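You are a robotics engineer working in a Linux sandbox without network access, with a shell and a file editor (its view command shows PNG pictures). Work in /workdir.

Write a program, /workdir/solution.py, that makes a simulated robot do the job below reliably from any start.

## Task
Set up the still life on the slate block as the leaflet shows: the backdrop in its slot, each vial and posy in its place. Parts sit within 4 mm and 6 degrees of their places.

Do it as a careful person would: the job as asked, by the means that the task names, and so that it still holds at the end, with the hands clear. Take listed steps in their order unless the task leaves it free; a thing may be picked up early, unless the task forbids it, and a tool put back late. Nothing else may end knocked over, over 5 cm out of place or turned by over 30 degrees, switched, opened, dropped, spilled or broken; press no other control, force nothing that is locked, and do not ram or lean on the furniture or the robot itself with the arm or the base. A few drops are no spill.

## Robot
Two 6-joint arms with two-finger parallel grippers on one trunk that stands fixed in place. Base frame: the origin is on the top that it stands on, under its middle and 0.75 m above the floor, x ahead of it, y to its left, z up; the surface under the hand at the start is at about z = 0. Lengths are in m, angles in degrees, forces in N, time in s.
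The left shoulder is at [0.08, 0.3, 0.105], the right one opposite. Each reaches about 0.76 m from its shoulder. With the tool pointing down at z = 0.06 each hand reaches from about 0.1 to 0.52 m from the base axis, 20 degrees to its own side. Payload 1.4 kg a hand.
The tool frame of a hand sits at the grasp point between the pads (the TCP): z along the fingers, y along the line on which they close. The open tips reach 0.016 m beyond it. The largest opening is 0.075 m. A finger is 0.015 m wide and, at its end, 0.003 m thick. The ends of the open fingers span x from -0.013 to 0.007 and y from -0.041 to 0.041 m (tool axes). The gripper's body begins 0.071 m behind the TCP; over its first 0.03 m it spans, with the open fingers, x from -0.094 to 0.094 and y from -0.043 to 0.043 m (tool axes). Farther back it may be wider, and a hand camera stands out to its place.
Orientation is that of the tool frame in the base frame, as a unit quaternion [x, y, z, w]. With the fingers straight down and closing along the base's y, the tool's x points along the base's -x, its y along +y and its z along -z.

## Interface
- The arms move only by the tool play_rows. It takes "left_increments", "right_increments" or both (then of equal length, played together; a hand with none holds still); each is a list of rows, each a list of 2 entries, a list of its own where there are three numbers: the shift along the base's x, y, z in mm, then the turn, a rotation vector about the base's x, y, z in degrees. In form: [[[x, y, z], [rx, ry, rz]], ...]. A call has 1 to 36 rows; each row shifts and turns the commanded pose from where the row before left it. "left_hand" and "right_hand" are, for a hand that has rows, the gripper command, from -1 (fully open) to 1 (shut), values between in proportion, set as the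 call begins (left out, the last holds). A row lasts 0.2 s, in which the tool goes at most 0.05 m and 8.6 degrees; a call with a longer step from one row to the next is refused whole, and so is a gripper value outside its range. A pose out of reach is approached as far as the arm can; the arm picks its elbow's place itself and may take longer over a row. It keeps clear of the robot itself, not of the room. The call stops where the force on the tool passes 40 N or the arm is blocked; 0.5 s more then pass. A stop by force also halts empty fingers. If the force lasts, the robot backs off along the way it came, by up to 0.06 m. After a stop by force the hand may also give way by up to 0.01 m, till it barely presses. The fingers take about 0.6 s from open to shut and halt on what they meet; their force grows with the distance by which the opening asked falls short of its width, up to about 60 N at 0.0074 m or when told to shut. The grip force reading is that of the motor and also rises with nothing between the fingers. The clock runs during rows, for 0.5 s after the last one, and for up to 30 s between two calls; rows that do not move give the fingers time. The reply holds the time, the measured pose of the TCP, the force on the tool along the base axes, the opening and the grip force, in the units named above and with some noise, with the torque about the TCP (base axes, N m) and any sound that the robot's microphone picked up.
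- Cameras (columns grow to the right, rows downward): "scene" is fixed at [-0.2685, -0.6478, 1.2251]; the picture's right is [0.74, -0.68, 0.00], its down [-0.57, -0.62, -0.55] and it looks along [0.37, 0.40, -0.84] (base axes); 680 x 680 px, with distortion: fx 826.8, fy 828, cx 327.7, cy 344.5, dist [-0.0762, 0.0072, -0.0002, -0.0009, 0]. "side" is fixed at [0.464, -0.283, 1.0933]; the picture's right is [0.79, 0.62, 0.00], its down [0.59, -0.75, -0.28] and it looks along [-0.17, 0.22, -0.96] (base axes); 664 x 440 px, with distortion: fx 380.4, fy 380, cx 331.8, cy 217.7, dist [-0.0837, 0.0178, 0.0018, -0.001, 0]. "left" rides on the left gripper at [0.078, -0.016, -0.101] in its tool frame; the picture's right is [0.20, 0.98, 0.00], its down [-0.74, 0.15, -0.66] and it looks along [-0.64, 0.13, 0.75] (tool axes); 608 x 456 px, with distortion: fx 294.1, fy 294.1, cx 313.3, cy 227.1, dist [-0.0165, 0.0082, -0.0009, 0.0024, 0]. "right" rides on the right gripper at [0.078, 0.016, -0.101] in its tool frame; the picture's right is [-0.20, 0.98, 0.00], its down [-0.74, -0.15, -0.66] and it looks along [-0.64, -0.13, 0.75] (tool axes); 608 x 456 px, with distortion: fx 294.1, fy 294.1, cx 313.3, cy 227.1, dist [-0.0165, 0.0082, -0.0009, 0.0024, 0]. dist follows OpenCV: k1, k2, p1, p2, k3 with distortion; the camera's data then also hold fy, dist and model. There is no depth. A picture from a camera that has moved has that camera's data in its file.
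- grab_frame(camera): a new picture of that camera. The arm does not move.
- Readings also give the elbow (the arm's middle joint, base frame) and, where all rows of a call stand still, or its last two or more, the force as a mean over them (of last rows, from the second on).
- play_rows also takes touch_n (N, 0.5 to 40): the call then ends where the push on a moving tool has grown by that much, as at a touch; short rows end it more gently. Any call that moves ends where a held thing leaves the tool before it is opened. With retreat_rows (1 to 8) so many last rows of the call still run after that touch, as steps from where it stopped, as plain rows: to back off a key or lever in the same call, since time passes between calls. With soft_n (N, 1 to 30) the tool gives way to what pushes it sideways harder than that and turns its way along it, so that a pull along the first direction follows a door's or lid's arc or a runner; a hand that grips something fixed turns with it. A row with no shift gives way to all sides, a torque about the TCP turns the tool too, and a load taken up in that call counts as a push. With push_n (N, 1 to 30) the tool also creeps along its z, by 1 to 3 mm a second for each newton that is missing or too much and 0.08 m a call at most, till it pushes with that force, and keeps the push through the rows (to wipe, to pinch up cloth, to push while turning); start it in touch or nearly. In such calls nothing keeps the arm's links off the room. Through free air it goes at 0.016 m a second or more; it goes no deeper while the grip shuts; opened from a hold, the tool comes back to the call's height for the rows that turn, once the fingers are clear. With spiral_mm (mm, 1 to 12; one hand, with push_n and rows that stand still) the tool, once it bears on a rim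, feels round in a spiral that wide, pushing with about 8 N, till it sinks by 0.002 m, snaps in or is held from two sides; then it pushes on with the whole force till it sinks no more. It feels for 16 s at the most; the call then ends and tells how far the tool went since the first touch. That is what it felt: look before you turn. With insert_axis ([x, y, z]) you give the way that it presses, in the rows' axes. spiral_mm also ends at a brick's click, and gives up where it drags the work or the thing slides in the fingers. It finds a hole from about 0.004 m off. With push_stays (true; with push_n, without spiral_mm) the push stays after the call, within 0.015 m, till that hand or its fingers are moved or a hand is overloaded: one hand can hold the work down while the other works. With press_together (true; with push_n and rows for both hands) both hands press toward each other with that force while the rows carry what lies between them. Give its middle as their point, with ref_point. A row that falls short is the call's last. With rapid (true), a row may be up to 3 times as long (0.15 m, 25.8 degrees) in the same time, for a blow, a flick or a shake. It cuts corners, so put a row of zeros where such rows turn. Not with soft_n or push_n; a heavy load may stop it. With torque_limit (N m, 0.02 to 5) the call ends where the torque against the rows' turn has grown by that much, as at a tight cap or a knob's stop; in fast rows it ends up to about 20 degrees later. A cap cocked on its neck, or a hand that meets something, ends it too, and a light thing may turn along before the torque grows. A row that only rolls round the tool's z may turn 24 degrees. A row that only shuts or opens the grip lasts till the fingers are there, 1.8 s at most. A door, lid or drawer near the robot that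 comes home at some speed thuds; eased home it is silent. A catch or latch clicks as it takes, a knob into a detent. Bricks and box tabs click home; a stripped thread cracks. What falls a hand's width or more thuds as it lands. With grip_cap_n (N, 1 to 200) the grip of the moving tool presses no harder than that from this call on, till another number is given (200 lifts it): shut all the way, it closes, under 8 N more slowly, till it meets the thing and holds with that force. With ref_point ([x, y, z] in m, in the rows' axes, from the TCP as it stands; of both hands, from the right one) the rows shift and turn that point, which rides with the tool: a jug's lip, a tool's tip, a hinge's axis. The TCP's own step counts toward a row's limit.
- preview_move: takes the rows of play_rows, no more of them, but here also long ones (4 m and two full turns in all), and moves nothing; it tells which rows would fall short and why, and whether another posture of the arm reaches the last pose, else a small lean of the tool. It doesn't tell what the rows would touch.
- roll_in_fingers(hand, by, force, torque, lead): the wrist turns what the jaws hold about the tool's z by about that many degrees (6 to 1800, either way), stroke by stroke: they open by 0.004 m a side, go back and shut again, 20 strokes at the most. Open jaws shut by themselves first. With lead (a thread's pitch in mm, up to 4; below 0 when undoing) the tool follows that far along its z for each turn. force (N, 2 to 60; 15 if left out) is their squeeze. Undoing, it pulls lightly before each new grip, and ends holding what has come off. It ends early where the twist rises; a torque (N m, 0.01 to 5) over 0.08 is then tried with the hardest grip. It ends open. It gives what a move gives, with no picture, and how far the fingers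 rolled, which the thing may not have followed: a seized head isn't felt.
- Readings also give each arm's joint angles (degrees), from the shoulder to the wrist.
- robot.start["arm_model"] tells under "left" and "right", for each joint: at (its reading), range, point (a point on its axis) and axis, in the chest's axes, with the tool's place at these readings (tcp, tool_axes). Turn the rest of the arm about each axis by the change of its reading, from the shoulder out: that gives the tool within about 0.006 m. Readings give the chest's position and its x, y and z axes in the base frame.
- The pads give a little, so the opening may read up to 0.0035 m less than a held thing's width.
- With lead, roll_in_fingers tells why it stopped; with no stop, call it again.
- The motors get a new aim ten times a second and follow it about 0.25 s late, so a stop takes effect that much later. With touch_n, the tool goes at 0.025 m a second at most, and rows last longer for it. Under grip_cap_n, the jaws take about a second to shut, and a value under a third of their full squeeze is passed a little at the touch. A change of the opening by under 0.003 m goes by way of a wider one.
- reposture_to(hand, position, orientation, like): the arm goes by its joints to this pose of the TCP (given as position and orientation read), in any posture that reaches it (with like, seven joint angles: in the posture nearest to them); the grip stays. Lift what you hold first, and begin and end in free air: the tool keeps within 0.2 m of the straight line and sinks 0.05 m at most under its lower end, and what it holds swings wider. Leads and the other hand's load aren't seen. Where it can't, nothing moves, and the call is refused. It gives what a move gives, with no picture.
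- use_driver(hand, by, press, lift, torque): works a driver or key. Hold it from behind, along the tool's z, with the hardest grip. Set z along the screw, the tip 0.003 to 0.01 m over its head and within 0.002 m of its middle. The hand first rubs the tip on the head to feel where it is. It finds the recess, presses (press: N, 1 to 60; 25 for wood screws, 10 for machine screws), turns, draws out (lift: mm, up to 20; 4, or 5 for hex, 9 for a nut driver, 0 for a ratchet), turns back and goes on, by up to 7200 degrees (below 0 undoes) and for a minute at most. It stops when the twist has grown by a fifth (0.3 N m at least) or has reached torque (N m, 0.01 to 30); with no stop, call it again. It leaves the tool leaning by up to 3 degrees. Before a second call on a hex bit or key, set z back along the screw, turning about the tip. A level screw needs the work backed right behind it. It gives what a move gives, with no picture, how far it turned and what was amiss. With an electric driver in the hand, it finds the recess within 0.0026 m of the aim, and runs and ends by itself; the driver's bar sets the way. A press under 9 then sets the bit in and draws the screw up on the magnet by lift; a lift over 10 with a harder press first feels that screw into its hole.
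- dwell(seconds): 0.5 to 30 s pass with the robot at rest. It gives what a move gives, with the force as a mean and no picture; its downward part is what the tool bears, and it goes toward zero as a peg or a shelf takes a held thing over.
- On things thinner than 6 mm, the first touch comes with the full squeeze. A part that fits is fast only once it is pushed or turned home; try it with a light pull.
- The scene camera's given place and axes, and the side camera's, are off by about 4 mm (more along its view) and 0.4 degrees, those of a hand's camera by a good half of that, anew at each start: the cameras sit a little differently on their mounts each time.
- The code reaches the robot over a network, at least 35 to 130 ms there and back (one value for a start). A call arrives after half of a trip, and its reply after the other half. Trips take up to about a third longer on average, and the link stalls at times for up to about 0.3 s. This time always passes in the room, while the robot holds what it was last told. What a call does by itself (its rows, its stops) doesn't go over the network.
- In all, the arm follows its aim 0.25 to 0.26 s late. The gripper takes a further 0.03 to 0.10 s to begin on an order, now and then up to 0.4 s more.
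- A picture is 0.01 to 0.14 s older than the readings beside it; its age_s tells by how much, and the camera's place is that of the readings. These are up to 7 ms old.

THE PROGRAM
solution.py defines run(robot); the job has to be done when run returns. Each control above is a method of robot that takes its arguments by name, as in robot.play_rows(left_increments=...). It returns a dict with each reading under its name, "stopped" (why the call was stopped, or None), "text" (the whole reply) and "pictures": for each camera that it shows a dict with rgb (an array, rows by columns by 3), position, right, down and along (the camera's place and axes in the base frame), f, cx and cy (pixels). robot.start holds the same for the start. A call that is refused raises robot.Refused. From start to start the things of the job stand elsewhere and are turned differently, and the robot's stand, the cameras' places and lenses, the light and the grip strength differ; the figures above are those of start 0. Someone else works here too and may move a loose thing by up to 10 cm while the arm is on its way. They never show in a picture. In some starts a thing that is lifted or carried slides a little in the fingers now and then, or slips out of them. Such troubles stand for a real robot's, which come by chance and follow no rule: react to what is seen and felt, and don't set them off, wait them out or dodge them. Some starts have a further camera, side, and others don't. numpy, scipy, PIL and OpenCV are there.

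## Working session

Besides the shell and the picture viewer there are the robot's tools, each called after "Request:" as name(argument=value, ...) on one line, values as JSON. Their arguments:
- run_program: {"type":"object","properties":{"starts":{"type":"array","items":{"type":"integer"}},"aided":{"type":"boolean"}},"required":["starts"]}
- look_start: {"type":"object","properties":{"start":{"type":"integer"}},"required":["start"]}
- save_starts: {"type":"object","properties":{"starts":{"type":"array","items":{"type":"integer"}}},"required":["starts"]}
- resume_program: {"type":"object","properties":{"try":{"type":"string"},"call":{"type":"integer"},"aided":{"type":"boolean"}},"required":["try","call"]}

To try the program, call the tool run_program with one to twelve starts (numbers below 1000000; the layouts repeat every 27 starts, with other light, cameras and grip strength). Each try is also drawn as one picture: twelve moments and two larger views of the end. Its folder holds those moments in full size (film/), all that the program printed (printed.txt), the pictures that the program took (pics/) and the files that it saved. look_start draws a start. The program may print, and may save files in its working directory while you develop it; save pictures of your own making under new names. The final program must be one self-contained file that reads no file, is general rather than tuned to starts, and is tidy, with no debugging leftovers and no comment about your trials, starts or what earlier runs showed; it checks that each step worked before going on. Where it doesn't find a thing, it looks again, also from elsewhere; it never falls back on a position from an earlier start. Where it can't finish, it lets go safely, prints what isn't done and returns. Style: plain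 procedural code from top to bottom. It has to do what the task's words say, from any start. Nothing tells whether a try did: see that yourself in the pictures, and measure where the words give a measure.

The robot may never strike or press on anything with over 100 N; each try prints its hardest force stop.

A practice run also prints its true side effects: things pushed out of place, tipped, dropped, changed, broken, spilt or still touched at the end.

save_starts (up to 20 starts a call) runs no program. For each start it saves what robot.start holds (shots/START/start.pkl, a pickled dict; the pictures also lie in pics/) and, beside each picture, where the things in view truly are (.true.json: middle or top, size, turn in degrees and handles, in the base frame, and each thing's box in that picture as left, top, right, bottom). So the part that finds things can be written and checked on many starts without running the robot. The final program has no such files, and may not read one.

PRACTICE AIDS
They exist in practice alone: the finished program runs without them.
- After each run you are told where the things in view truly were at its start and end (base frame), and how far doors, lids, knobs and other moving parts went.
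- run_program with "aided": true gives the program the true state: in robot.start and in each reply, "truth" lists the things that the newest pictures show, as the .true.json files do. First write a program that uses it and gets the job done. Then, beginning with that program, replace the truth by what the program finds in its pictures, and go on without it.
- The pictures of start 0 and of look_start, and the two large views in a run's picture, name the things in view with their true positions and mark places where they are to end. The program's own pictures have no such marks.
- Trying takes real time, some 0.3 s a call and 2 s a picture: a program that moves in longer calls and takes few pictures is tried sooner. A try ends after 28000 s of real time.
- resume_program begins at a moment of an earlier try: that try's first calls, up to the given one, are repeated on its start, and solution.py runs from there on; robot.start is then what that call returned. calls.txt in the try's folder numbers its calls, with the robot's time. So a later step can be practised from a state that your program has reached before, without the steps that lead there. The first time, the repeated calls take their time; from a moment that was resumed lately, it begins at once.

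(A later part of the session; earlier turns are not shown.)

```bash
cd /workdir && cat src/e_plan.py src/f_move.py
```

```text
from c_room import *
# ---------------------------------------------------------------- grips and ways

OPENING = {"board": 0.026, "vial": 0.042, "posy": 0.032}
LETTING_GO = {"board": 0.02, "vial": 0.034, "posy": 0.024}
THICKNESS = {"board": BOARD_THICK, "vial": 2 * VIAL_RADIUS, "posy": 2 * STEM_RADIUS}
ROOMY, TIGHT = 0.014, 0.003
NO_LOAD = np.zeros((0, 4))


def obstacles_for(job, hand, without=()):
    return body_solids(hand, job["q"][OTHER[hand]]) + [
        solid for name, pose in job["world"].items() if name not in without for solid in solids(name, pose)]


def gap_to_part(name, grips, balls):
    centres = balls[:, :3] @ np.swapaxes(grips[..., :3, :3], -1, -2) + grips[..., None, :3, 3]
    return np.min([(np.linalg.norm(np.maximum(abs(centres - centre) - half, 0), axis=-1) - rounding - balls[:, 3]).min(-1)
                   for _, centre, half, rounding, _ in solids(name, np.eye(4))], 0)


def exits_of(name, grips):
    """For each grip, three shifts in the part's frame that free the open fingers, and which of them are of use."""
    back = -grips[:, :3, 2]
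    ways = np.stack([back, UP + 0 * back, unit(back * [1, 1, 0] + [1e-6, 0, 0])], 1)
    lengths = np.arange(0.02, 0.125, 0.01)
    moved = shifted(grips[:, None, None], ways[:, :, None] * lengths[:, None])
    free = gap_to_part(name, moved, FINGER_BALLS) > 0.014
    unhindered = np.minimum(gap_to_part(name, moved, PALM_BALLS),
                            gap_to_part(name, moved, FINGER_BALLS + [0, OPENING[kind_of(name)] / 2, 0, 0])) > 0
    usable = (free & np.logical_and.accumulate(unhindered, -1)).any(-1)
    return ways * lengths[free.argmax(-1)][..., None], usable


def grips_of(name):
    """The tool's poses in a part's frame that hold it, and how much less each is liked."""
    kind = kind_of(name)
    if kind == "board":
        options = [(x, z, lean, 0, 0.01 * abs(x)) for x in (-0.08, -0.06, -0.03, 0, 0.03, 0.06, 0.08)
                   for z in (0.06, 0.1, 0.14, 0.17, 0.19, 0.21) for lean in range(-110, 111, 10)]
    elif kind == "vial":
        top = VIAL_HEIGHT[name]
        options = [(0, z, lean, 0, 0.03 * z + 0.003 * (abs(lean) < 20)) for z in (top - 0.012, max(0.038, top - 0.034))
                   for lean in (-90, -75, -60, -45, -30, -15, 0, 15, 30, 45, 60)]
    else:
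        options = [(0, z, lean, back, 0.03 * (0.104 - z) + 0.3 * back) for z in (0.06, 0.08, 0.104) for back in (0, 0.007)
                   for lean in (-120, -95, -80, -68, -58, -50, -42, 45, 55, 64, 72, 82, 100, 125)]
    x, z, lean, back, dislike = np.array(options).T
    grips = frame(about(1, -np.radians(lean)) @ np.diag([-1.0, 1, -1]), np.c_[x, 0 * x, z])
    grips = grips @ frame(position=np.c_[0.003 * (kind == "vial") + 0 * x, 0 * x, -back])
    camera = [0.083, 0, -0.107, 0.018]
    fingers = FINGER_BALLS + [0, THICKNESS[kind] / 2, 0, 0]
    usable = (gap_to_part(name, grips, np.vstack([PALM_BALLS, camera])) > 0.003) & (gap_to_part(name, grips, fingers) > -0.007)
    return grips[usable], dislike[usable]


def ways_in(name, grips):
    """The ways by which a held part can enter its place: poses relative to the seated part, the deepest first."""
    if name not in POSIES:
        return [(frame(position=np.outer((0, 0.032 if name == "board" else 0.03), UP))[:, None], 0.0)]
    full = VIAL_HEIGHT[VIAL_OF[name]] - 0.003
    deep = np.clip(grips[:, 2, 3] - 0.026, 0.03, full)
    ways = []
    for depth, lean, dislike in ((deep, 0, 0), (0.034, 0, 0.002), (0.034, -10, 0.004), (0.034, 10, 0.004)):
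        depths = np.array([depth + 0 * deep, 0.01 + 0 * deep, -0.01 + 0 * deep])
        leans = np.radians([0.3 * lean, lean, lean])[:, None]
        ways.append((frame(about(1, leans), full * UP) @ frame(position=-depths[..., None] * UP), dislike))
    return ways


def rate(job, hand, name, pose, grips, placing=False, extra=()):
    """For each grip, the most room that the hand has at a part's pose and on its way to and from there."""
    obstacles = obstacles_for(job, hand, [name]) + list(extra)
    width = (LETTING_GO if placing else OPENING)[kind_of(name)]
    spins = pose @ frame(about(2, np.radians(np.arange(0, 360, 180 if name == "board" else 6))))
    spins = spins[abs(spins[:, 2, 1]) < 0.45]
    exits, usable = exits_of(name, grips)
    best = [{"score": -1.0}] * len(grips)
    for steps, dislike in ways_in(name, grips) if placing else [(np.eye(4)[None, None], 0.0)]:
        parts = np.broadcast_to(spins[None, :, None] @ steps[:, None], (len(steps), len(spins), len(grips), 4, 4))
        if not placing:
            parts = np.concatenate([parts, shifted(parts, 0.028 * UP)])
        q, room = joints_for(hand, parts @ grips)
        wanted = np.array([choice["score"] for choice in best]) < ROOMY - dislike
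        spin, grip = np.nonzero((room.min(0) > 0) & wanted)
        if not len(grip):
            continue
        score = room_score(hand, q[:, spin, grip], room[:, spin, grip], obstacles, width)
        spin, grip, score = spin[score > 0], grip[score > 0], score[score > 0]
        if not len(grip):
            continue
        away = parts[0, spin, grip][:, None] @ shifted(grips[grip, None], exits[grip] * np.reshape((0.5, 1), (2, 1, 1, 1)))
        scores = room_score(hand, *joints_for(hand, away), obstacles, width)
        scores = np.where(usable[grip], np.minimum(scores, score[:, None]), -1) - [0, 0.001, 0.001]
        scores -= dislike + 0.01 * abs(spins[spin, 2, 1:2]) + 0.001 * (q[0, spin, grip, 4:5] ** 2)
        for g in np.unique(grip):
            k = np.flatnonzero(grip == g)[scores[grip == g].max(1).argmax()]
            if scores[k].max() > best[g]["score"]:
                best[g] = {"score": scores[k].max(), "hand": hand, "grip": grips[g], "parts": parts[:, spin[k], g],
                           "away": away[1, k, scores[k].argmax()]}
    return best


def room_score(hand, q, room, obstacles, width):
    """The least of the gaps and of the joints' room (0.2 m a radian) along the first axis; little gain once roomy."""
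    gaps = np.zeros(room.shape)
    if (room > 0).any():
        gaps[room > 0] = clearance(hand, q[room > 0], obstacles, width, limit=0.03)
    least = np.minimum(gaps, 0.2 * room + TIGHT * (room > 0)).min(0)
    return np.minimum(least, 0.016 + 0.2 * least)


def scores_of(choices):
    return np.array([choice["score"] for choice in choices])


def resting_pose(name, x, y, yaw):
    if name in POSIES:
        return lying(flat_frame(x, y, yaw), POSY_RESTING, 0.105, POSY_SLOPE)
    return flat_frame(x, y, yaw)


def free_spots(job, name, count):
    """Poses on the table where a part can be put down to be taken anew, the roomiest first."""
    poses = np.array([resting_pose(name, *spot) for spot in RANDOM.uniform((0.08, -0.6, -np.pi), (0.52, 0.3, np.pi), (8 * count, 3))])
    centres = part_balls(name)[:, :3] @ np.swapaxes(poses[:, :3, :3], 1, 2) + poses[:, None, :3, 3]
    things = [rod(foot, foot + 0.1 * UP, 0.1) for foot in (FOOT["left"], FOOT["right"], 0 * UP)] + [
        solid for other, pose in job["world"].items() if other != name for solid in solids(other, pose)]
    gaps = np.min([np.linalg.norm(np.maximum(abs((centres - centre) @ rotation) - half, 0), axis=-1).min(1) - rounding
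                   for rotation, centre, half, rounding, _ in things], 0)
    gaps[~on_table(job["world"]["table"], centres, 0.07).all(1)] = 0
    order = np.argsort(-np.minimum(gaps, 0.06), kind="stable")
    return poses[order[gaps[order] > 0.03][:count]]


def plan_transfer(job, name):
    """How to take a part, and where to put it down first if that grip cannot bring it to its place."""
    grips, dislike = grips_of(name)
    dislike = np.tile(dislike, 2)
    goal = place_of(name, job["world"]["block"])
    picks = [choice for hand in HANDS for choice in rate(job, hand, name, job["world"][name], grips)]
    taking = scores_of(picks) - dislike * 0.5
    placing = np.concatenate([scores_of(rate(job, hand, name, goal, grips, True)) for hand in HANDS]) - dislike
    direct = np.minimum(taking, placing)
    score, pick, spot = direct.max(), picks[direct.argmax()], None
    hope = min(taking.max(), placing.max(), ROOMY)
    if score < 0.7 * hope and name == "board":
        score, pick = hope, picks[taking.argmax()]
    elif score < 0.7 * hope:
        useful = (np.maximum(taking, placing) > max(score, 0.4 * hope)).reshape(2, -1)
        for pose in free_spots(job, name, 150):
            between = np.full(useful.shape, -1.0)
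            for k, hand in enumerate(HANDS):
                if useful[k].any():
                    between[k, useful[k]] = scores_of(rate(job, hand, name, pose, grips[useful[k]]))
            first, second = np.minimum(taking, between.ravel()), np.minimum(placing, between.ravel())
            if min(first.max(), second.max()) > score + 0.001:
                score, pick, spot = min(first.max(), second.max()), picks[first.argmax()], pose
            if score > 0.85 * hope:
                break
    return score, pick, spot


def next_part(job, names):
    """Which of these parts to set first, so that the tightest of them has the most room."""
    block, room = job["world"]["block"], {}
    for name in names:
        grips = grips_of(name)[0]
        others = [other for other in names if other != name]
        room[name] = max(scores_of(rate(job, hand, name, job["world"][name], grips)).max() for hand in HANDS)
        for count in range(len(others), -1, -1):
            for earlier in itertools.combinations(others, count):
                extra = [solid for other in earlier for solid in solids(other, place_of(other, block))]
                best = room.get((name, frozenset(others)), -1)
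                for hand in HANDS[::-1]:
                    if best < ROOMY:
                        best = max(best, scores_of(rate(job, hand, name, place_of(name, block), grips, True, extra)).max())
                room[name, frozenset(earlier)] = best
    return max(itertools.permutations(names), key=lambda order: sorted(
        np.minimum([room[order[0]]] + [room[name, frozenset(order[:k])] for k, name in enumerate(order)], ROOMY)))[0]


def plan_handover(job, giver, name, grip):
    """A pose in the air where the other hand can take the board, if possible by a grip that suits its place."""
    taker = OTHER[giver]
    grips, dislike = grips_of(name)
    parked = dict(job, q=PARKED)
    placing = scores_of(rate(parked, taker, name, place_of(name, job["world"]["block"]), grips, True)) - dislike
    own = scores_of(rate(parked, giver, name, place_of(name, job["world"]["block"]), grips, True)) - dislike
    if placing.max() < 0.6 * min(own.max(), ROOMY):
        placing = ROOMY - dislike
    grips, placing = np.concatenate([grips, flat_frame(0, 0, np.pi) @ grips]), np.tile(placing, 2)
    apart = np.linalg.norm(grips[:, :3, 3] - grip[:3, 3], axis=1) > 0.08
    useful = apart & (placing > 0.5 * min(placing[apart].max(), ROOMY))
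    grips, placing = grips[useful], placing[useful]
    exits, usable = exits_of(name, grips)
    count, best = 60000, {"score": 0.0}
    which, way = RANDOM.integers(len(grips), size=count), RANDOM.integers(3, size=count)
    yaw, lean, tilt = RANDOM.uniform(-1, 1, (3, count)) * [[np.pi], [0.9], [0.5]]
    poses = frame(about(2, yaw) @ about(0, lean) @ about(1, tilt), RANDOM.uniform((0.15, -0.25, 0.18), (0.5, 0.25, 0.5), (count, 3)))
    poses = poses @ frame(position=-UP * BOARD_HEIGHT / 2)
    giver_exits, giver_usable = exits_of(name, grip[None])
    leave = giver_exits[0, giver_usable[0].argmax()]
    q_giver, room_giver = joints_for(giver, poses @ shifted(grip, np.outer((0, 1), leave))[:, None])
    q_taker, room_taker = joints_for(taker, poses @ np.stack([grips[which], shifted(grips[which], exits[which, way])]))
    promise = np.minimum(0.1 * np.minimum(room_giver, room_taker).min(0), placing[which]) * usable[which, way]
    promise *= 1 - 0.15 * np.hypot(lean, tilt)
    for k in np.argsort(-promise * RANDOM.uniform(0.6, 1, count))[:400]:
        if promise[k] > best["score"]:
            there = dict(job, q={giver: q_giver[0, k], taker: q_taker[0, k]})
            gap = min(clearance(giver, q_giver[:, k], obstacles_for(there, giver, [name]), OPENING[name]).min(),
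                      clearance(taker, q_taker[:, k], obstacles_for(there, taker, [name]), OPENING[name]).min(),
                      clearance(giver, q_giver[0, k], obstacles_for(parked, giver, [name]), 0, load_of(name, grip))[0])
            if min(0.6 * gap, promise[k]) > best["score"]:
                best = {"score": min(0.6 * gap, promise[k]), "hand": taker, "grip": grips[which[k]], "parts": poses[k][None],
                        "away": poses[k] @ shifted(grips[which[k]], exits[which[k], way[k]]), "leave": leave}
    return best


def load_of(name, grip):
    balls = part_balls(name)
    return np.c_[apply(inverse(grip), balls[:, :3]), balls[:, 3]]


def between(a, b, step):
    return np.linspace(a, b, int(np.linalg.norm((b - a) * JOINT_LEVER) / step) + 2)


def find_way(hand, start, goal, obstacles, width, load):
    """Postures between which the arm moves clear of everything: two random trees, then short cuts."""
    ends = np.array([start, goal])
    at_ends = clearance(hand, ends, obstacles, width, load)

    def reached(a, b):
        line = between(a, b, 0.008)
        needed = (at_ends - 0.002 + 0.12 * np.linalg.norm((line[:, None] - ends) * JOINT_LEVER, axis=2)).min(1)
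        bad = np.flatnonzero(clearance(hand, line, obstacles, width, load) < np.minimum(needed, margin))
        return (b, True) if not len(bad) else (line[max(bad[0] - 2, 0)], False)

    trees = [[[start]], [[goal]]]
    for attempt in range(2400):
        margin = 0.028 if attempt < 800 else 0.012
        grown, other = trees[attempt % 2], trees[1 - attempt % 2]
        aim = grown[RANDOM.integers(len(grown))][-1] + RANDOM.normal(size=6) * RANDOM.choice((0.1, 0.3, 0.8)) * (attempt > 0)
        aim = np.clip(aim, JOINT_LOW + 0.06, JOINT_HIGH - 0.06) if attempt else start
        for tree in (grown, other):
            nearest = tree[np.linalg.norm((np.array([way[-1] for way in tree]) - aim) * JOINT_LEVER, axis=1).argmin()]
            aim, met = reached(nearest[-1], aim)
            tree.append(nearest + [aim])
        if met:
            break
    else:
        return None
    way = trees[0][-1] + trees[1][-1][-2::-1]
    for _ in range(2):
        points = [start] + [q for a, b in zip(way, way[1:]) for q in between(a, b, 0.1)[1:]]
        way, k = [start], 0
        while k < len(points) - 1:
            k = next((j for j in range(len(points) - 1, k + 1, -1) if reached(points[k], points[j])[1]), k + 1)
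            way.append(points[k])
    return way
from e_plan import *
# ---------------------------------------------------------------- moving

STICTION = np.radians([0.4, 1.0, 0.8, 0.7, 0.6, 0.5])
LINK_MASS = ((0, 0, 0, 0), (1.47, 0, 0, 0.13), (0.98, 0.12, 0, 0.054), (0.47, 0.06, 0, 0.054), (0.4, 0, 0, 0), (0.7, 0.075, 0, -0.005))


def check(condition, trouble):
    if not condition:
        raise RuntimeError(trouble)


def joint_error(hand, q, trend, values):
    """How far the joints are from their readings: offset, play after the last motion, sag, and play under the weight."""
    rotations, points, _ = chain(hand, q)
    weights = [(mass, points[k] + rotations[k] @ centre) for k, (mass, *centre) in enumerate(LINK_MASS)]
    torque = np.array([9.81 * np.cross(UP, sum(mass * (centre - points[k]) for mass, centre in weights[k:]))
                       @ rotations[k][:, JOINT_AXIS[k]] for k in range(6)])
    return values[..., 0:6] + values[..., 6:12] * trend + values[..., 12:18] * torque + values[..., 18:24] * np.tanh(torque / 0.06)


def motor_angles(hand, pose):
    return joints_for(hand, STAND[hand] @ pose)[0]


def motor_pose(hand, angles):
    return inverse(STAND[hand]) @ tool_pose(hand, angles)


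def arm_values(job, hand):
    return job["value"][job["index"][hand]]


def tool_of(job, hand):
    return tool_pose(hand, job["q"][hand])


def take_readings(job, reply):
    job["reply"] = reply
    for hand in HANDS:
        job["read"][hand] = frame(Rotation.from_quat(reply[hand + "_orientation"]).as_matrix(), reply[hand + "_position"])
        angles = motor_angles(hand, job["read"][hand])
        job["q"][hand] = angles + joint_error(hand, angles, job["trend"][hand], arm_values(job, hand))
        job["width"][hand] = reply[hand + "_width"]


def send(job, hand, aims, **options):
    """Plays the rows that lead the commanded pose through these poses; tells why they were stopped, if so."""
    rows, before = [], job["aim"][hand]
    for aim in aims:
        shift, spin = 1000 * (aim - before)[:3, 3], np.degrees(turn_vector(aim[:3, :3] @ before[:3, :3].T))
        count = int(max(np.linalg.norm(shift) / 48, np.linalg.norm(spin) / 8.4)) + 1
        rows, before = rows + [[(shift / count).tolist(), (spin / count).tolist()]] * count, aim
    job["aim"][hand] = before
    for chunk in np.array_split(np.array(rows), -(-len(rows) // 36)):
        take_readings(job, job["robot"].play_rows(**{hand + "_increments": chunk.tolist()}, **options))
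        if job["reply"]["stopped"] or "push_n" in options:
            job["aim"][hand] = job["read"][hand]
            break
    return job["reply"]["stopped"]


def follow(job, hand, postures, **options):
    """Goes through postures, one a row, aiming ahead by what the joints' friction holds back."""
    aims, before, trend = [], job["q"][hand], job["trend"][hand]
    for q in postures:
        trend, before = np.clip(trend + (q - before) / 0.004, -1, 1), q
        angles = q - joint_error(hand, q, trend, arm_values(job, hand))
        aims.append(angles + 0.8 * STICTION * trend)
    job["trend"][hand] = trend
    return send(job, hand, motor_pose(hand, aims + [aims[-1], angles]), **options)


def paced(hand, way, step):
    """Postures along a way, about a step of the tool apart, easing in and out."""
    line = np.vstack([between(a, b, 0.003) for a, b in zip(way, way[1:])])
    moves = six_of(inverse(tool_pose(hand, line[:-1])) @ tool_pose(hand, line[1:]))
    length = np.r_[0, np.cumsum(np.max([np.linalg.norm(moves[:, :3], axis=1), 0.33 * np.linalg.norm(moves[:, 3:], axis=1),
                                        0.25 * abs(np.diff(line, axis=0)).max(1)], 0) + 1e-9)]
    count = int(length[-1] / step) + 3
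    steps = np.minimum(np.minimum(np.arange(count) + 1.0, count - 0.4 - np.arange(count)), 2.5)
    return np.array([np.interp(np.cumsum(steps) / steps.sum() * length[-1], length, angles) for angles in line.T]).T


def travel(job, hand, goal):
    """Brings the arm, with what it holds, to a posture by a way that is clear."""
    name, grip = job["held"].get(hand, (None, None))
    way = find_way(hand, job["q"][hand], goal, obstacles_for(job, hand, [name]), job["width"][hand],
                   load_of(name, grip) if name else NO_LOAD)
    check(way is not None, f"the {hand} arm has no clear way")
    stopped = follow(job, hand, paced(hand, way, 0.03 if name else 0.04))
    carry_along(job, hand)
    check(not stopped, f"the {hand} arm was stopped: {stopped}")


def blend(a, b, count):
    share = np.arange(1, count + 1)[:, None] / count
    return frame(turn(share * turn_vector(b[:3, :3] @ a[:3, :3].T)) @ a[:3, :3], a[:3, 3] + share * (b - a)[:3, 3])


def glide(job, hand, pose, step=0.008, **options):
    """Moves the tool straight to a pose."""
    now = tool_of(job, hand)
    move = six_of(inverse(now) @ pose)
    count = int(max(np.linalg.norm(move[:3]), 0.2 * np.linalg.norm(move[3:])) / step) + 1
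    stopped = follow(job, hand, joints_for(hand, blend(now, pose, count))[0], **options)
    carry_along(job, hand)
    return stopped


def settle(job, hand, pose, tolerance=0.0015, sway=1.6):
    """Frees the joints from their friction by a fading sway about the pose, until the tool rests there."""
    q = joints_for(hand, pose)[0]
    job["trend"][hand] = np.zeros(6)
    angles = q - joint_error(hand, q, 0, arm_values(job, hand))
    for _ in range(3):
        sizes = np.arange(sway, 0.25, -0.16)
        sizes = np.r_[np.repeat(sizes * (-1) ** np.arange(len(sizes))[::-1], 2), 0]
        send(job, hand, motor_pose(hand, angles + np.outer(sizes, STICTION * [1, 1, -1, 1, 1, 1])))
        miss = np.linalg.norm(six_of(inverse(pose) @ tool_of(job, hand)) * [1, 1, 1, 0.08, 0.08, 0.08])
        if miss < tolerance or force_on(job, hand) > 7:
            break
        angles, sway = angles + np.clip(0.6 * (q - job["q"][hand]), -STICTION / 2, STICTION / 2), min(sway, 1.3)
    carry_along(job, hand)
    return miss


def force_on(job, hand):
    return np.linalg.norm(job["reply"][hand + "_contact_force"])


def carry_along(job, hand):
    if hand in job["held"]:
        name, grip = job["held"][hand]
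        job["world"][name] = tool_of(job, hand) @ inverse(grip)
        job["spots"].pop(name, None)


def set_fingers(job, hand, width, rows=2, **options):
    send(job, hand, [job["aim"][hand]] * rows, **{hand + "_hand": float(np.clip(1 - width / 0.0375, -1, 1))}, **options)
    return job["width"][hand]


def park(job, hand):
    if abs(job["q"][hand] - PARKED[hand]).max() > 0.1:
        travel(job, hand, PARKED[hand])


def lift_clear(job, hand):
    """Raises a hand straight up, leaning it outward only as far as the wrist needs, and draws it in."""
    way, start = [job["q"][hand]], tool_of(job, hand)
    leans = turn(np.outer(np.arange(0, 1.2, 0.02), about(2, way[0][0]) @ [0, -1, 0])) @ start[:3, :3]
    for z in np.arange(start[2, 3] + 0.02, 0.32, 0.02):
        q, room = joints_for(hand, frame(leans, np.r_[start[:2, 3], z]))
        if room.max() > 0.02:
            way.append(q[np.argmax(room > 0.02)])
    check(not follow(job, hand, paced(hand, way + [np.r_[way[-1][0], LOOKOUT[1:]]], 0.03)), f"the {hand} arm can't rise")
```

```bash
cd /workdir && cat src/g_map.py src/h_hand.py
```

```text
from d_see import *
from f_move import *
# ---------------------------------------------------------------- one estimate of arms, cameras and things

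# What is unknown of an arm: its joints' offsets, play and sag, its camera's mount and its foot.
ARM_DOUBT = 0.001 * np.array([9, 9, 9, 35, 35, 35, 2, 1, 1, 1, 1, 1.3, 0.01, 1.3, 1, 12, 10, 4, 0.01, 3, 1, 2, 2, 2,
                              2.2, 2.2, 2.2, 3.5, 3.5, 3.5, 6, 4, 4, 8, 12, 7])
MOUNT_PART, STAND_PART = slice(24, 30), slice(30, 36)
FIXED_CAMERA_DOUBT = np.array([0.004, 0.004, 0.007, 0.007, 0.007, 0.007])
HAND_VIEW_DOUBT = np.array([0.0004] * 3 + [0.0015] * 3)
STANDING_DOUBT = {"block": (0.01, 0.01, 1e-5, 1e-5, 1e-5, 0.06), "board": (0.01, 0.01, 0.0005, 0.02, 0.002, 0.08),
                  "vial": (0.01, 0.01, 0.0003, 0.002, 0.002, 1e-5), "posy": (0.001, 0.01, 0.01, 0.05, 0.015, 1e-5)}


def new_unknowns(job, doubt):
    doubt, first = np.array(doubt, float), len(job["value"])
    job["value"], job["doubt"] = np.r_[job["value"], 0 * doubt], np.r_[job["doubt"], doubt]
    job["spread"] = block_diag(job["spread"], np.diag(doubt ** 2))
    return first + np.arange(len(doubt))


def middle_of(name):
    return UP * {"board": BOARD_HEIGHT / 2, "block": BLOCK_TOP, "posy": 0.08}.get(kind_of(name), VIAL_HEIGHT.get(name, 0) / 2)


def expect(job, name, pose, doubt=None, hinge=None):
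    """From now on the thing is taken to rest near this pose, within the doubt (shift and turn about the hinge)."""
    job["world"][name] = pose
    job["spots"][name] = {"pose": pose, "hinge": frame(position=middle_of(name)) if hinge is None else hinge,
                          "index": new_unknowns(job, STANDING_DOUBT[kind_of(name)] if doubt is None else doubt)}


def spot_pose(job, spot):
    return spot["pose"] @ spot["hinge"] @ nudge(job["value"][spot["index"]]) @ inverse(spot["hinge"])


def camera_pose(view, values):
    name = view["name"]
    if name not in HANDS:
        return view["read"] @ nudge(values)
    foot = frame(position=FOOT[name])
    tool = motor_pose(name, view["angles"] + joint_error(name, view["angles"], view["trend"], values))
    return foot @ nudge(values[..., STAND_PART]) @ inverse(foot) @ tool @ view["mount"] @ nudge(values[..., MOUNT_PART] + values[..., len(ARM_DOUBT):])


def take_view(job, name, picture=None):
    view = make_view(name, picture or job["robot"].grab_frame(camera=name)["pictures"][name])
    view["index"] = job["index"][name]
    if name in HANDS:
        view["index"] = np.r_[view["index"], new_unknowns(job, HAND_VIEW_DOUBT)]
        view["angles"], view["trend"] = motor_angles(name, view["read"] @ inverse(MOUNT[name])), job["trend"][name]
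        view["mount"] = MOUNT[name]
    values = job["value"][view["index"]]
    view["pose"] = camera_pose(view, values)
    view["slopes"] = six_of(inverse(view["pose"]) @ camera_pose(view, values + 1e-6 * np.eye(len(values)))).T / 1e-6
    mask_robot(view, job["q"], job["width"], MOUNT[name] @ nudge(values[MOUNT_PART]) if name in HANDS else None)
    for old in job["views"][:-40]:
        old["maps"].clear()
    job["views"] = job["views"][-40:] + [view]
    return view


def slopes_of(view, spot, seen):
    """How a thing's pose before a camera changes with the unknowns, and which these are."""
    return np.hstack([adjoint(spot["hinge"]), -adjoint(inverse(seen)) @ view["slopes"]]), np.r_[spot["index"], view["index"]]


def blockers_for(job, names):
    return [solid for other, pose in job["world"].items() if other not in (*names, "table", "unseen") for solid in solids(other, pose)]


def sight(job, view, name):
    """Looks for a thing where it is expected: 1 if it is there (and noted), -1 if not, 0 if the view can't tell."""
    spot, pose, blockers = job["spots"][name], job["world"][name], blockers_for(job, [name])
    slopes, index = slopes_of(view, spot, inverse(view["pose"]) @ pose)
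    spread = slopes @ job["spread"][np.ix_(index, index)] @ slopes.T + np.diag([0.0005] * 3 + [0.003] * 3) ** 2
    local = apply(inverse(view["pose"]) @ pose, middle_of(name))
    if local[2] < 0.3 * np.linalg.norm(local) or match([view], name, pose[None], 0.004)[1][0] < 0.1:
        return 0
    starts = [pose]
    if np.sqrt(np.trace(spread[:3, :3])) * view["f"][0] / local[2] > 2:
        starts.append(search([view], name, pose[None], 2 * np.linalg.cholesky(spread), gap=0.008)[0])
    found = max((fit(view, name, pose, 4 * spread, blockers, start) for start in starts), key=lambda f: f["hits"] * f["share"])
    job.setdefault("log", []).append((name, view, found))  # DEV
    if found["visible"] < (50 if name in ("block", "board") else 18):
        return 0
    if found["share"] < 0.55:
        return -1 if found["share"] < 0.4 else 0
    seen = inverse(view["pose"]) @ found["pose"]
    depth = np.r_[local @ seen[:3, :3] * (0.04 if name in COLUMN else 0.003), 0, 0, 0]
    flaws = adjoint(frame(position=middle_of(name))) * ([0.1] * 3 + [8 if name in COLUMN else 1] * 3) * local[2] / view["f"][0]
    noise = np.outer(depth, depth) + flaws @ flaws.T
    weight = found["information"] @ np.linalg.inv(np.eye(6) + noise @ found["information"])
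    job["sightings"].append({"view": view, "spot": spot, "seen": seen, "weight": weight, "rest": found["rest"], "trust": 1.0})
    job["sightings"][-1]["name"] = name  # DEV
    return 1


def adjust(job):
    """Solves for all unknowns so that they best explain all sightings; those that don't agree lose their trust."""
    value = job["value"]
    for round_ in range(4):
        matrix, pull = np.diag(job["doubt"] ** -2), value / job["doubt"] ** 2
        for note in job["sightings"]:
            view, spot = note["view"], note["spot"]
            if "slopes" not in note:
                note["slopes"], note["index"] = slopes_of(view, spot, note["seen"])
            miss = six_of(inverse(view["pose"] @ note["seen"]) @ spot_pose(job, spot)) + note["rest"]
            if round_:
                note["trust"] = 1 / (1 + miss @ note["weight"] @ miss / 16)
            weighted = note["trust"] * note["slopes"].T @ note["weight"]
            matrix[np.ix_(note["index"], note["index"])] += weighted @ note["slopes"]
            pull[note["index"]] += weighted @ miss
        value -= np.linalg.solve(matrix, pull)
        for view in {id(view): view for view in job["views"] + [note["view"] for note in job["sightings"]]}.values():
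            view["pose"] = camera_pose(view, value[view["index"]])
    job["spread"] = np.linalg.inv(matrix)
    job["world"].update({name: spot_pose(job, spot) for name, spot in job["spots"].items()})
    for hand in HANDS:
        foot = frame(position=FOOT[hand])
        STAND[hand] = foot @ nudge(arm_values(job, hand)[STAND_PART]) @ inverse(foot)
        JOINT_OFFSET[hand] = arm_values(job, hand)[:6]
    take_readings(job, job["reply"])


def look(job, camera, names=None):
    """Takes a picture and tells for each thing whether it is where it is expected."""
    view = take_view(job, camera)
    verdicts = {name: sight(job, view, name) for name in names or job["spots"]}
    adjust(job)
    for note in job["sightings"]:
        for name in verdicts:
            if note["view"] is view and note["spot"] is job["spots"][name] and note["trust"] < 0.12:
                verdicts[name] = -1
    return verdicts


def find(job, name, views):
    """Searches the views for a thing anywhere on the table; it counts as found once its outline fits."""
    old = {key: dict(job[key]) for key in ("world", "spots")}
    for pose, doubt in candidates(views, name, job["world"]["table"]):
        count = len(job["sightings"])
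        expect(job, name, pose, doubt)
        if name == "board":
            job["world"]["holder"] = holder_of(pose)
        verdicts = [sight(job, view, name) for view in views]
        if verdicts.count(1) >= max(2, verdicts.count(-1) + 1):
            adjust(job)
            return True
        del job["sightings"][count:]
    job.update(old)
    return False


def viewpoints(job, hand, names, points, near, far):
    """Postures from which a hand's camera sees these points of things: the postures, the eyes and the share in sight."""
    count, middle = 12000, np.mean(points, 0)
    along = unit(RANDOM.normal(size=(count, 3)))
    along[:, 2] = -abs(along[:, 2])
    right = unit(np.cross(RANDOM.normal(size=(count, 3)), along))
    axes = np.stack([right, np.cross(along, right), along], -1)
    cameras = frame(axes @ about(1, RANDOM.uniform(-0.4, 0.4, count)) @ about(0, RANDOM.uniform(-0.45, -0.25, count)),
                    middle - along * RANDOM.uniform(near, far, (count, 1)))
    q, room = joints_for(hand, cameras @ inverse(MOUNT[hand]))
    q, cameras = q[room > 0.06][:1500], cameras[room > 0.06][:1500]
    if len(q):
        clear = clearance(hand, q, obstacles_for(job, hand), job["width"][hand]) > 0.03
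        q, cameras = q[clear], cameras[clear]
    eyes = cameras[:, :3, 3]
    x, y, z = np.moveaxis((points - eyes[:, None]) @ cameras[:, :3, :3], -1, 0)
    in_picture = (abs(x) < 0.93 * z) & (y > -0.7 * z) & (y < np.maximum(-0.2 * z, abs(x) - 0.45 * z))
    unhidden = in_sight(eyes[:, None], points, blockers_for(job, names) + body_solids(hand, job["q"][OTHER[hand]]))
    return q, eyes, (in_picture & unhidden).mean(1)


def outline_points(job, name):
    points = np.vstack([stroke_[0] for stroke_ in rough_outline(name)])
    return apply(job["world"][name], points[points[:, 2] < (0.125 if name in POSIES else 1)])


def survey(job):
    """Finds the table and all things from high up, looking again from elsewhere for those not seen at first."""
    for camera in job["fixed"]:
        take_view(job, camera, job["robot"].start["pictures"][camera])
    for hand in HANDS:
        lift_clear(job, hand)
    for hand, inward in zip(HANDS, (-1, 1)):
        set_fingers(job, hand, 0.03, 1)
        for angle in (1.2, 0.6, 0.0):
            travel(job, hand, LOOKOUT + inward * np.array([angle, 0, 0, 0, 0, 1.7]))
            for camera in [hand] + job["fixed"] * (angle > 1):
                take_view(job, camera)
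    job["world"]["unseen"] = np.eye(4)
    for _ in range(6):
        if find_all(job):
            del job["world"]["unseen"]
            return
        look_around(job)
    check(False, "not found: " + ", ".join(name for name in THINGS if name not in job["world"]))


def find_all(job):
    world, views = job["world"], job["views"]
    fixed = [view for view in views if view["name"] not in HANDS]
    world["table"] = find_table(views)[0]
    if "block" not in world and not (find(job, "block", fixed) and anchor(job, views) or find(job, "block", views)):
        return False
    world["table"] = find_table(views)[0]
    for name in ("leaflet", "rest"):
        world[name] = find_anywhere(views, name, world["table"])[0]
    for name in THINGS:
        if name not in world:
            find(job, name, views)
    return all(name in world for name in THINGS)


def anchor(job, views):
    for view in views:
        if view["name"] in HANDS and sight(job, view, "block") > 0:
            adjust(job)
    return True


def look_around(job, near=None):
    """More pictures of the table, or of the part of it near a point, with both hands and the fixed cameras."""
    for hand in 2 * [hand for hand in HANDS if hand not in job["held"]]:
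        point = FOOT[hand] + RANDOM.uniform((0.1, -0.3, 0), (0.5, 0.3, 0)) if near is None else (near + RANDOM.normal(0, 0.05, 3)) * [1, 1, 0]
        q, eyes, share = viewpoints(job, hand, THINGS, point[None] + 0.04 * UP, 0.3, 0.6)
        if len(q):
            travel(job, hand, q[np.argmax(share + unit(eyes - point)[:, 2])])
            look(job, hand)
    for camera in job["fixed"]:
        look(job, camera)


def calibrate(job):
    """Views the block and the board from very different postures, which shows how each arm is off."""
    for hand in HANDS:
        used = [job["q"][hand]]
        for name in ("block", "board", "block", "block", "orange", "block", "teal", "block", "block"):
            for near, far in ((0.2, 0.33), (0.3, 0.5)):
                q, _, share = viewpoints(job, hand, [name], outline_points(job, name), near + 0.06 * (name == "board"), far)
                q = q[share > 0.65]
                if len(q) > 15:
                    apart = np.linalg.norm((q[:, None] - np.array(used)) * [1, 1, 1, 1, 1, 0.6], axis=2)
                    used.append(q[np.argmax(apart.min(1) - 0.25 * apart[:, -1])])
                    travel(job, hand, used[-1])
                    look(job, hand)
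                    break
        park(job, hand)
    job["sightings"] = []
    for view in job["views"]:
        for name in THINGS:
            sight(job, view, name)
    adjust(job)
    for name in ("table", "leaflet", "rest"):
        job["world"][name] = search(job["views"], name, job["world"][name][None], np.diag([0.02, 0.02, 0, 0, 0, 0.05]))[0]
    job["world"]["holder"] = holder_of(job["world"]["board"])


def begin(robot):
    job = {"robot": robot, "fixed": [name for name in robot.start["pictures"] if name not in HANDS],
           "value": np.zeros(0), "doubt": np.zeros(0), "spread": np.zeros((0, 0)), "index": {},
           "views": [], "sightings": [], "spots": {}, "world": {}, "held": {}, "done": set(),
           "read": {}, "q": {}, "width": {}, "trend": {hand: np.zeros(6) for hand in HANDS}}
    for hand in HANDS:
        STAND[hand], JOINT_OFFSET[hand] = np.eye(4), np.zeros(6)
        job["index"][hand] = new_unknowns(job, ARM_DOUBT)
    for camera in job["fixed"]:
        job["index"][camera] = new_unknowns(job, FIXED_CAMERA_DOUBT)
    take_readings(job, robot.start)
    job["aim"] = dict(job["read"])
    return job
from g_map import *
# ---------------------------------------------------------------- taking, passing and setting down

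HELD_DOUBT = (0.003, 0.001, 0.003, 0.012, 0.05, 0.012)


def squared(grip):
    """The grip as the shut fingers make it: the part midway between them and square to them."""
    grip = flat_frame(0, 0, np.pi / 2 - yaw_of(grip[:3, 1])) @ grip
    return frame(about(1, -np.arctan2(grip[0, 2], -grip[2, 2])) @ np.diag([-1.0, 1, -1]), grip[:3, 3] * [1, 0, 1])


def holding(job, hand, name):
    return abs(job["width"][hand] + 0.0015 - THICKNESS[kind_of(name)]) < 0.0035


def reach_and_grip(job, name, choice):
    hand, planned = choice["hand"], job["world"][name]
    set_fingers(job, hand, OPENING[kind_of(name)], 1)
    travel(job, hand, joints_for(hand, choice["away"])[0])
    verdict = look(job, hand)[name]
    for camera in job["fixed"]:
        verdict = verdict or look(job, camera)[name]
    check(verdict >= 0, f"{name} is no longer where it was")
    change = job["world"][name] @ inverse(planned)
    target = change @ choice["parts"][0] @ choice["grip"]
    log(name, "verdict", verdict, "change", mm(target, choice["parts"][0] @ choice["grip"]), "away miss", mm(tool_of(job, hand), change @ choice["away"]))  # DEV
    if np.linalg.norm((tool_of(job, hand) - change @ choice["away"])[:3, 3]) > 0.004:
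        settle(job, hand, change @ choice["away"], 0.003)
    check(not glide(job, hand, target), f"the {hand} hand met something on its way to {name}")
    log("  glide miss", mm(tool_of(job, hand), target))  # DEV
    settle(job, hand, target, 0.002, 1.3)
    log("  settle miss", mm(tool_of(job, hand), target))  # DEV
    set_fingers(job, hand, THICKNESS[kind_of(name)] + 0.005, 1)
    set_fingers(job, hand, 0.0, 3)
    log("  width", job["width"][hand], job["reply"][hand + "_grasp_force"], "miss", mm(tool_of(job, hand), target))  # DEV
    job["held"][hand] = name, squared(inverse(job["world"][name]) @ tool_of(job, hand))
    check(holding(job, hand, name), f"the {hand} hand didn't get hold of {name}")


def let_go(job, hand, away):
    name, grip = job["held"].pop(hand)
    set_fingers(job, hand, THICKNESS[kind_of(name)] + 0.003, 2)
    set_fingers(job, hand, LETTING_GO[kind_of(name)], 2)
    check(not glide(job, hand, away), f"the {hand} hand met something on leaving {name}")


def watch(job, hand, name, pose, posture):
    """Brings the other hand to where it sees a part that this hand is going to hold at a pose, best from the side."""
    watcher = OTHER[hand]
    then = dict(job, q={**job["q"], hand: posture}, world={**job["world"], name: pose})
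    points = outline_points(then, name)
    points = points[points[:, 2] < pose[2, 3] + 0.13]
    points = np.vstack([points, outline_points(then, VIAL_OF.get(name, "block"))[::3]])
    q, eyes, share = viewpoints(then, watcher, [name, VIAL_OF.get(name, "block")], points, 0.16, 0.45)
    if len(q):
        offsets = eyes - points.mean(0)
        merit = (3 * share + abs(unit(offsets) @ tool_pose(hand, posture)[:3, 1]) - 3 * np.linalg.norm(offsets, axis=1)
                 - 0.3 * np.linalg.norm((q - job["q"][watcher]) * JOINT_LEVER, axis=1)
                 - 9 * (clearance(watcher, q, obstacles_for(job, watcher), job["width"][watcher]) < 0.03))
        travel(job, watcher, q[merit.argmax()])


def measure_grip(job, hand, cameras):
    name, grip = job["held"][hand]
    expect(job, name, tool_of(job, hand) @ inverse(grip), HELD_DOUBT, grip)
    verdicts = [look(job, camera, (name, "block")) for camera in cameras]
    job["held"][hand] = name, inverse(job["world"][name]) @ tool_of(job, hand)
    log("  measured", verdicts, "in tool", job["value"][job["spots"][name]["index"]] * MM, "sd", np.sqrt(np.diag(job["spread"]))[job["spots"][name]["index"]] * MM)  # DEV


def hand_over(job, giver):
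    name, grip = job["held"][giver]
    plan = plan_handover(job, giver, name, squared(grip))
    check(plan["score"] > TIGHT, f"{name} can't be passed to the other hand")
    travel(job, giver, joints_for(giver, plan["parts"][0] @ grip)[0])
    planned = job["world"][name] @ inverse(plan["parts"][0])
    expect(job, name, job["world"][name], HELD_DOUBT, grip)
    reach_and_grip(job, name, dict(plan, parts=planned @ plan["parts"], away=planned @ plan["away"]))
    let_go(job, giver, job["world"][name] @ shifted(grip, plan["leave"]))
    travel(job, giver, PARKED[giver])


def set_in(job, hand, choice):
    name, grip = job["held"][hand]
    block = job["world"]["block"]
    above = choice["parts"][-1]
    posture = joints_for(hand, above @ grip)[0]
    watch(job, hand, name, above, posture)
    travel(job, hand, posture)
    settle(job, hand, above @ grip, 0.004)
    expect(job, "block", block, (0.002, 0.002, 1e-5, 1e-5, 1e-5, 0.01))
    measure_grip(job, hand, [OTHER[hand], hand] + job["fixed"][:1])
    change = job["world"]["block"] @ inverse(block)
    job["todo"] = hand, name, change @ choice["parts"], inverse(choice["parts"][0] @ choice["grip"]) @ choice["away"]  # DEV
    save(job, name)  # DEV
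    insert(job, *job["todo"])


def insert(job, hand, name, parts, leave):
    grip = job["held"][hand][1]
    mouth = parts[-1] @ frame(position=-0.01 * UP)
    settle(job, hand, shifted(mouth, 0.005 * UP) @ grip, 0.001, 1.3)
    log("  hover", mm(job["world"][name], mouth))
    glide(job, hand, shifted(mouth, -0.001 * UP) @ grip, 0.002)
    log("  touch", mm(job["world"][name], mouth))
    send(job, hand, [job["aim"][hand]] * 5, push_n=8, spiral_mm=4, insert_axis=[0, 0, -1])
    carry_along(job, hand)
    log("  spiral", mm(job["world"][name], mouth), job["reply"]["text"][:400])
    look(job, OTHER[hand])
    let_go(job, hand, tool_of(job, hand) @ leave)
    job["world"][name] = place_of(name, job["world"]["block"])
    look(job, OTHER[hand])
    job["done"].add(name)


def put_down(job, hand, pose):
    name, grip = job["held"][hand]
    choice = rate(job, hand, name, pose, grip[None])[0]
    check(choice["score"] > 0, f"{name} can't be put down there")
    travel(job, hand, joints_for(hand, choice["parts"][1] @ grip)[0])
    settle(job, hand, shifted(choice["parts"][0], 0.012 * UP) @ grip, 0.003)
    glide(job, hand, shifted(choice["parts"][0], -0.001 * UP) @ grip, 0.003)
    log("  down", mm(job["world"][name], choice["parts"][0]))
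    let_go(job, hand, choice["away"])
    expect(job, name, pose)
    log("  seen", look(job, hand)[name], job["value"][job["spots"][name]["index"]] * MM)


def bring(job, name):
    score, choice, spot = plan_transfer(dict(job, q=PARKED), name)
    check(score > 0, f"no grip brings {name} to its place")
    hand = choice["hand"]
    log("PLAN", name, round(score, 3), hand, gs(choice["grip"]), None if spot is None else spot[:3, 3])  # DEV
    park(job, OTHER[hand])
    reach_and_grip(job, name, choice)
    check(not glide(job, hand, shifted(tool_of(job, hand), 0.03 * UP), 0.005), f"{name} didn't come free")
    if spot is not None:
        return put_down(job, hand, spot)
    for _ in range(3):
        choice = rate(dict(job, q=PARKED), hand, name, place_of(name, job["world"]["block"]), job["held"][hand][1][None], True)[0]
        if choice["score"] > 0.4 * score or name != "board":
            break
        hand_over(job, hand)
        hand = OTHER[hand]
    check(choice["score"] > 0, f"{name} can't be set in with this grip")
    set_in(job, hand, choice)
```

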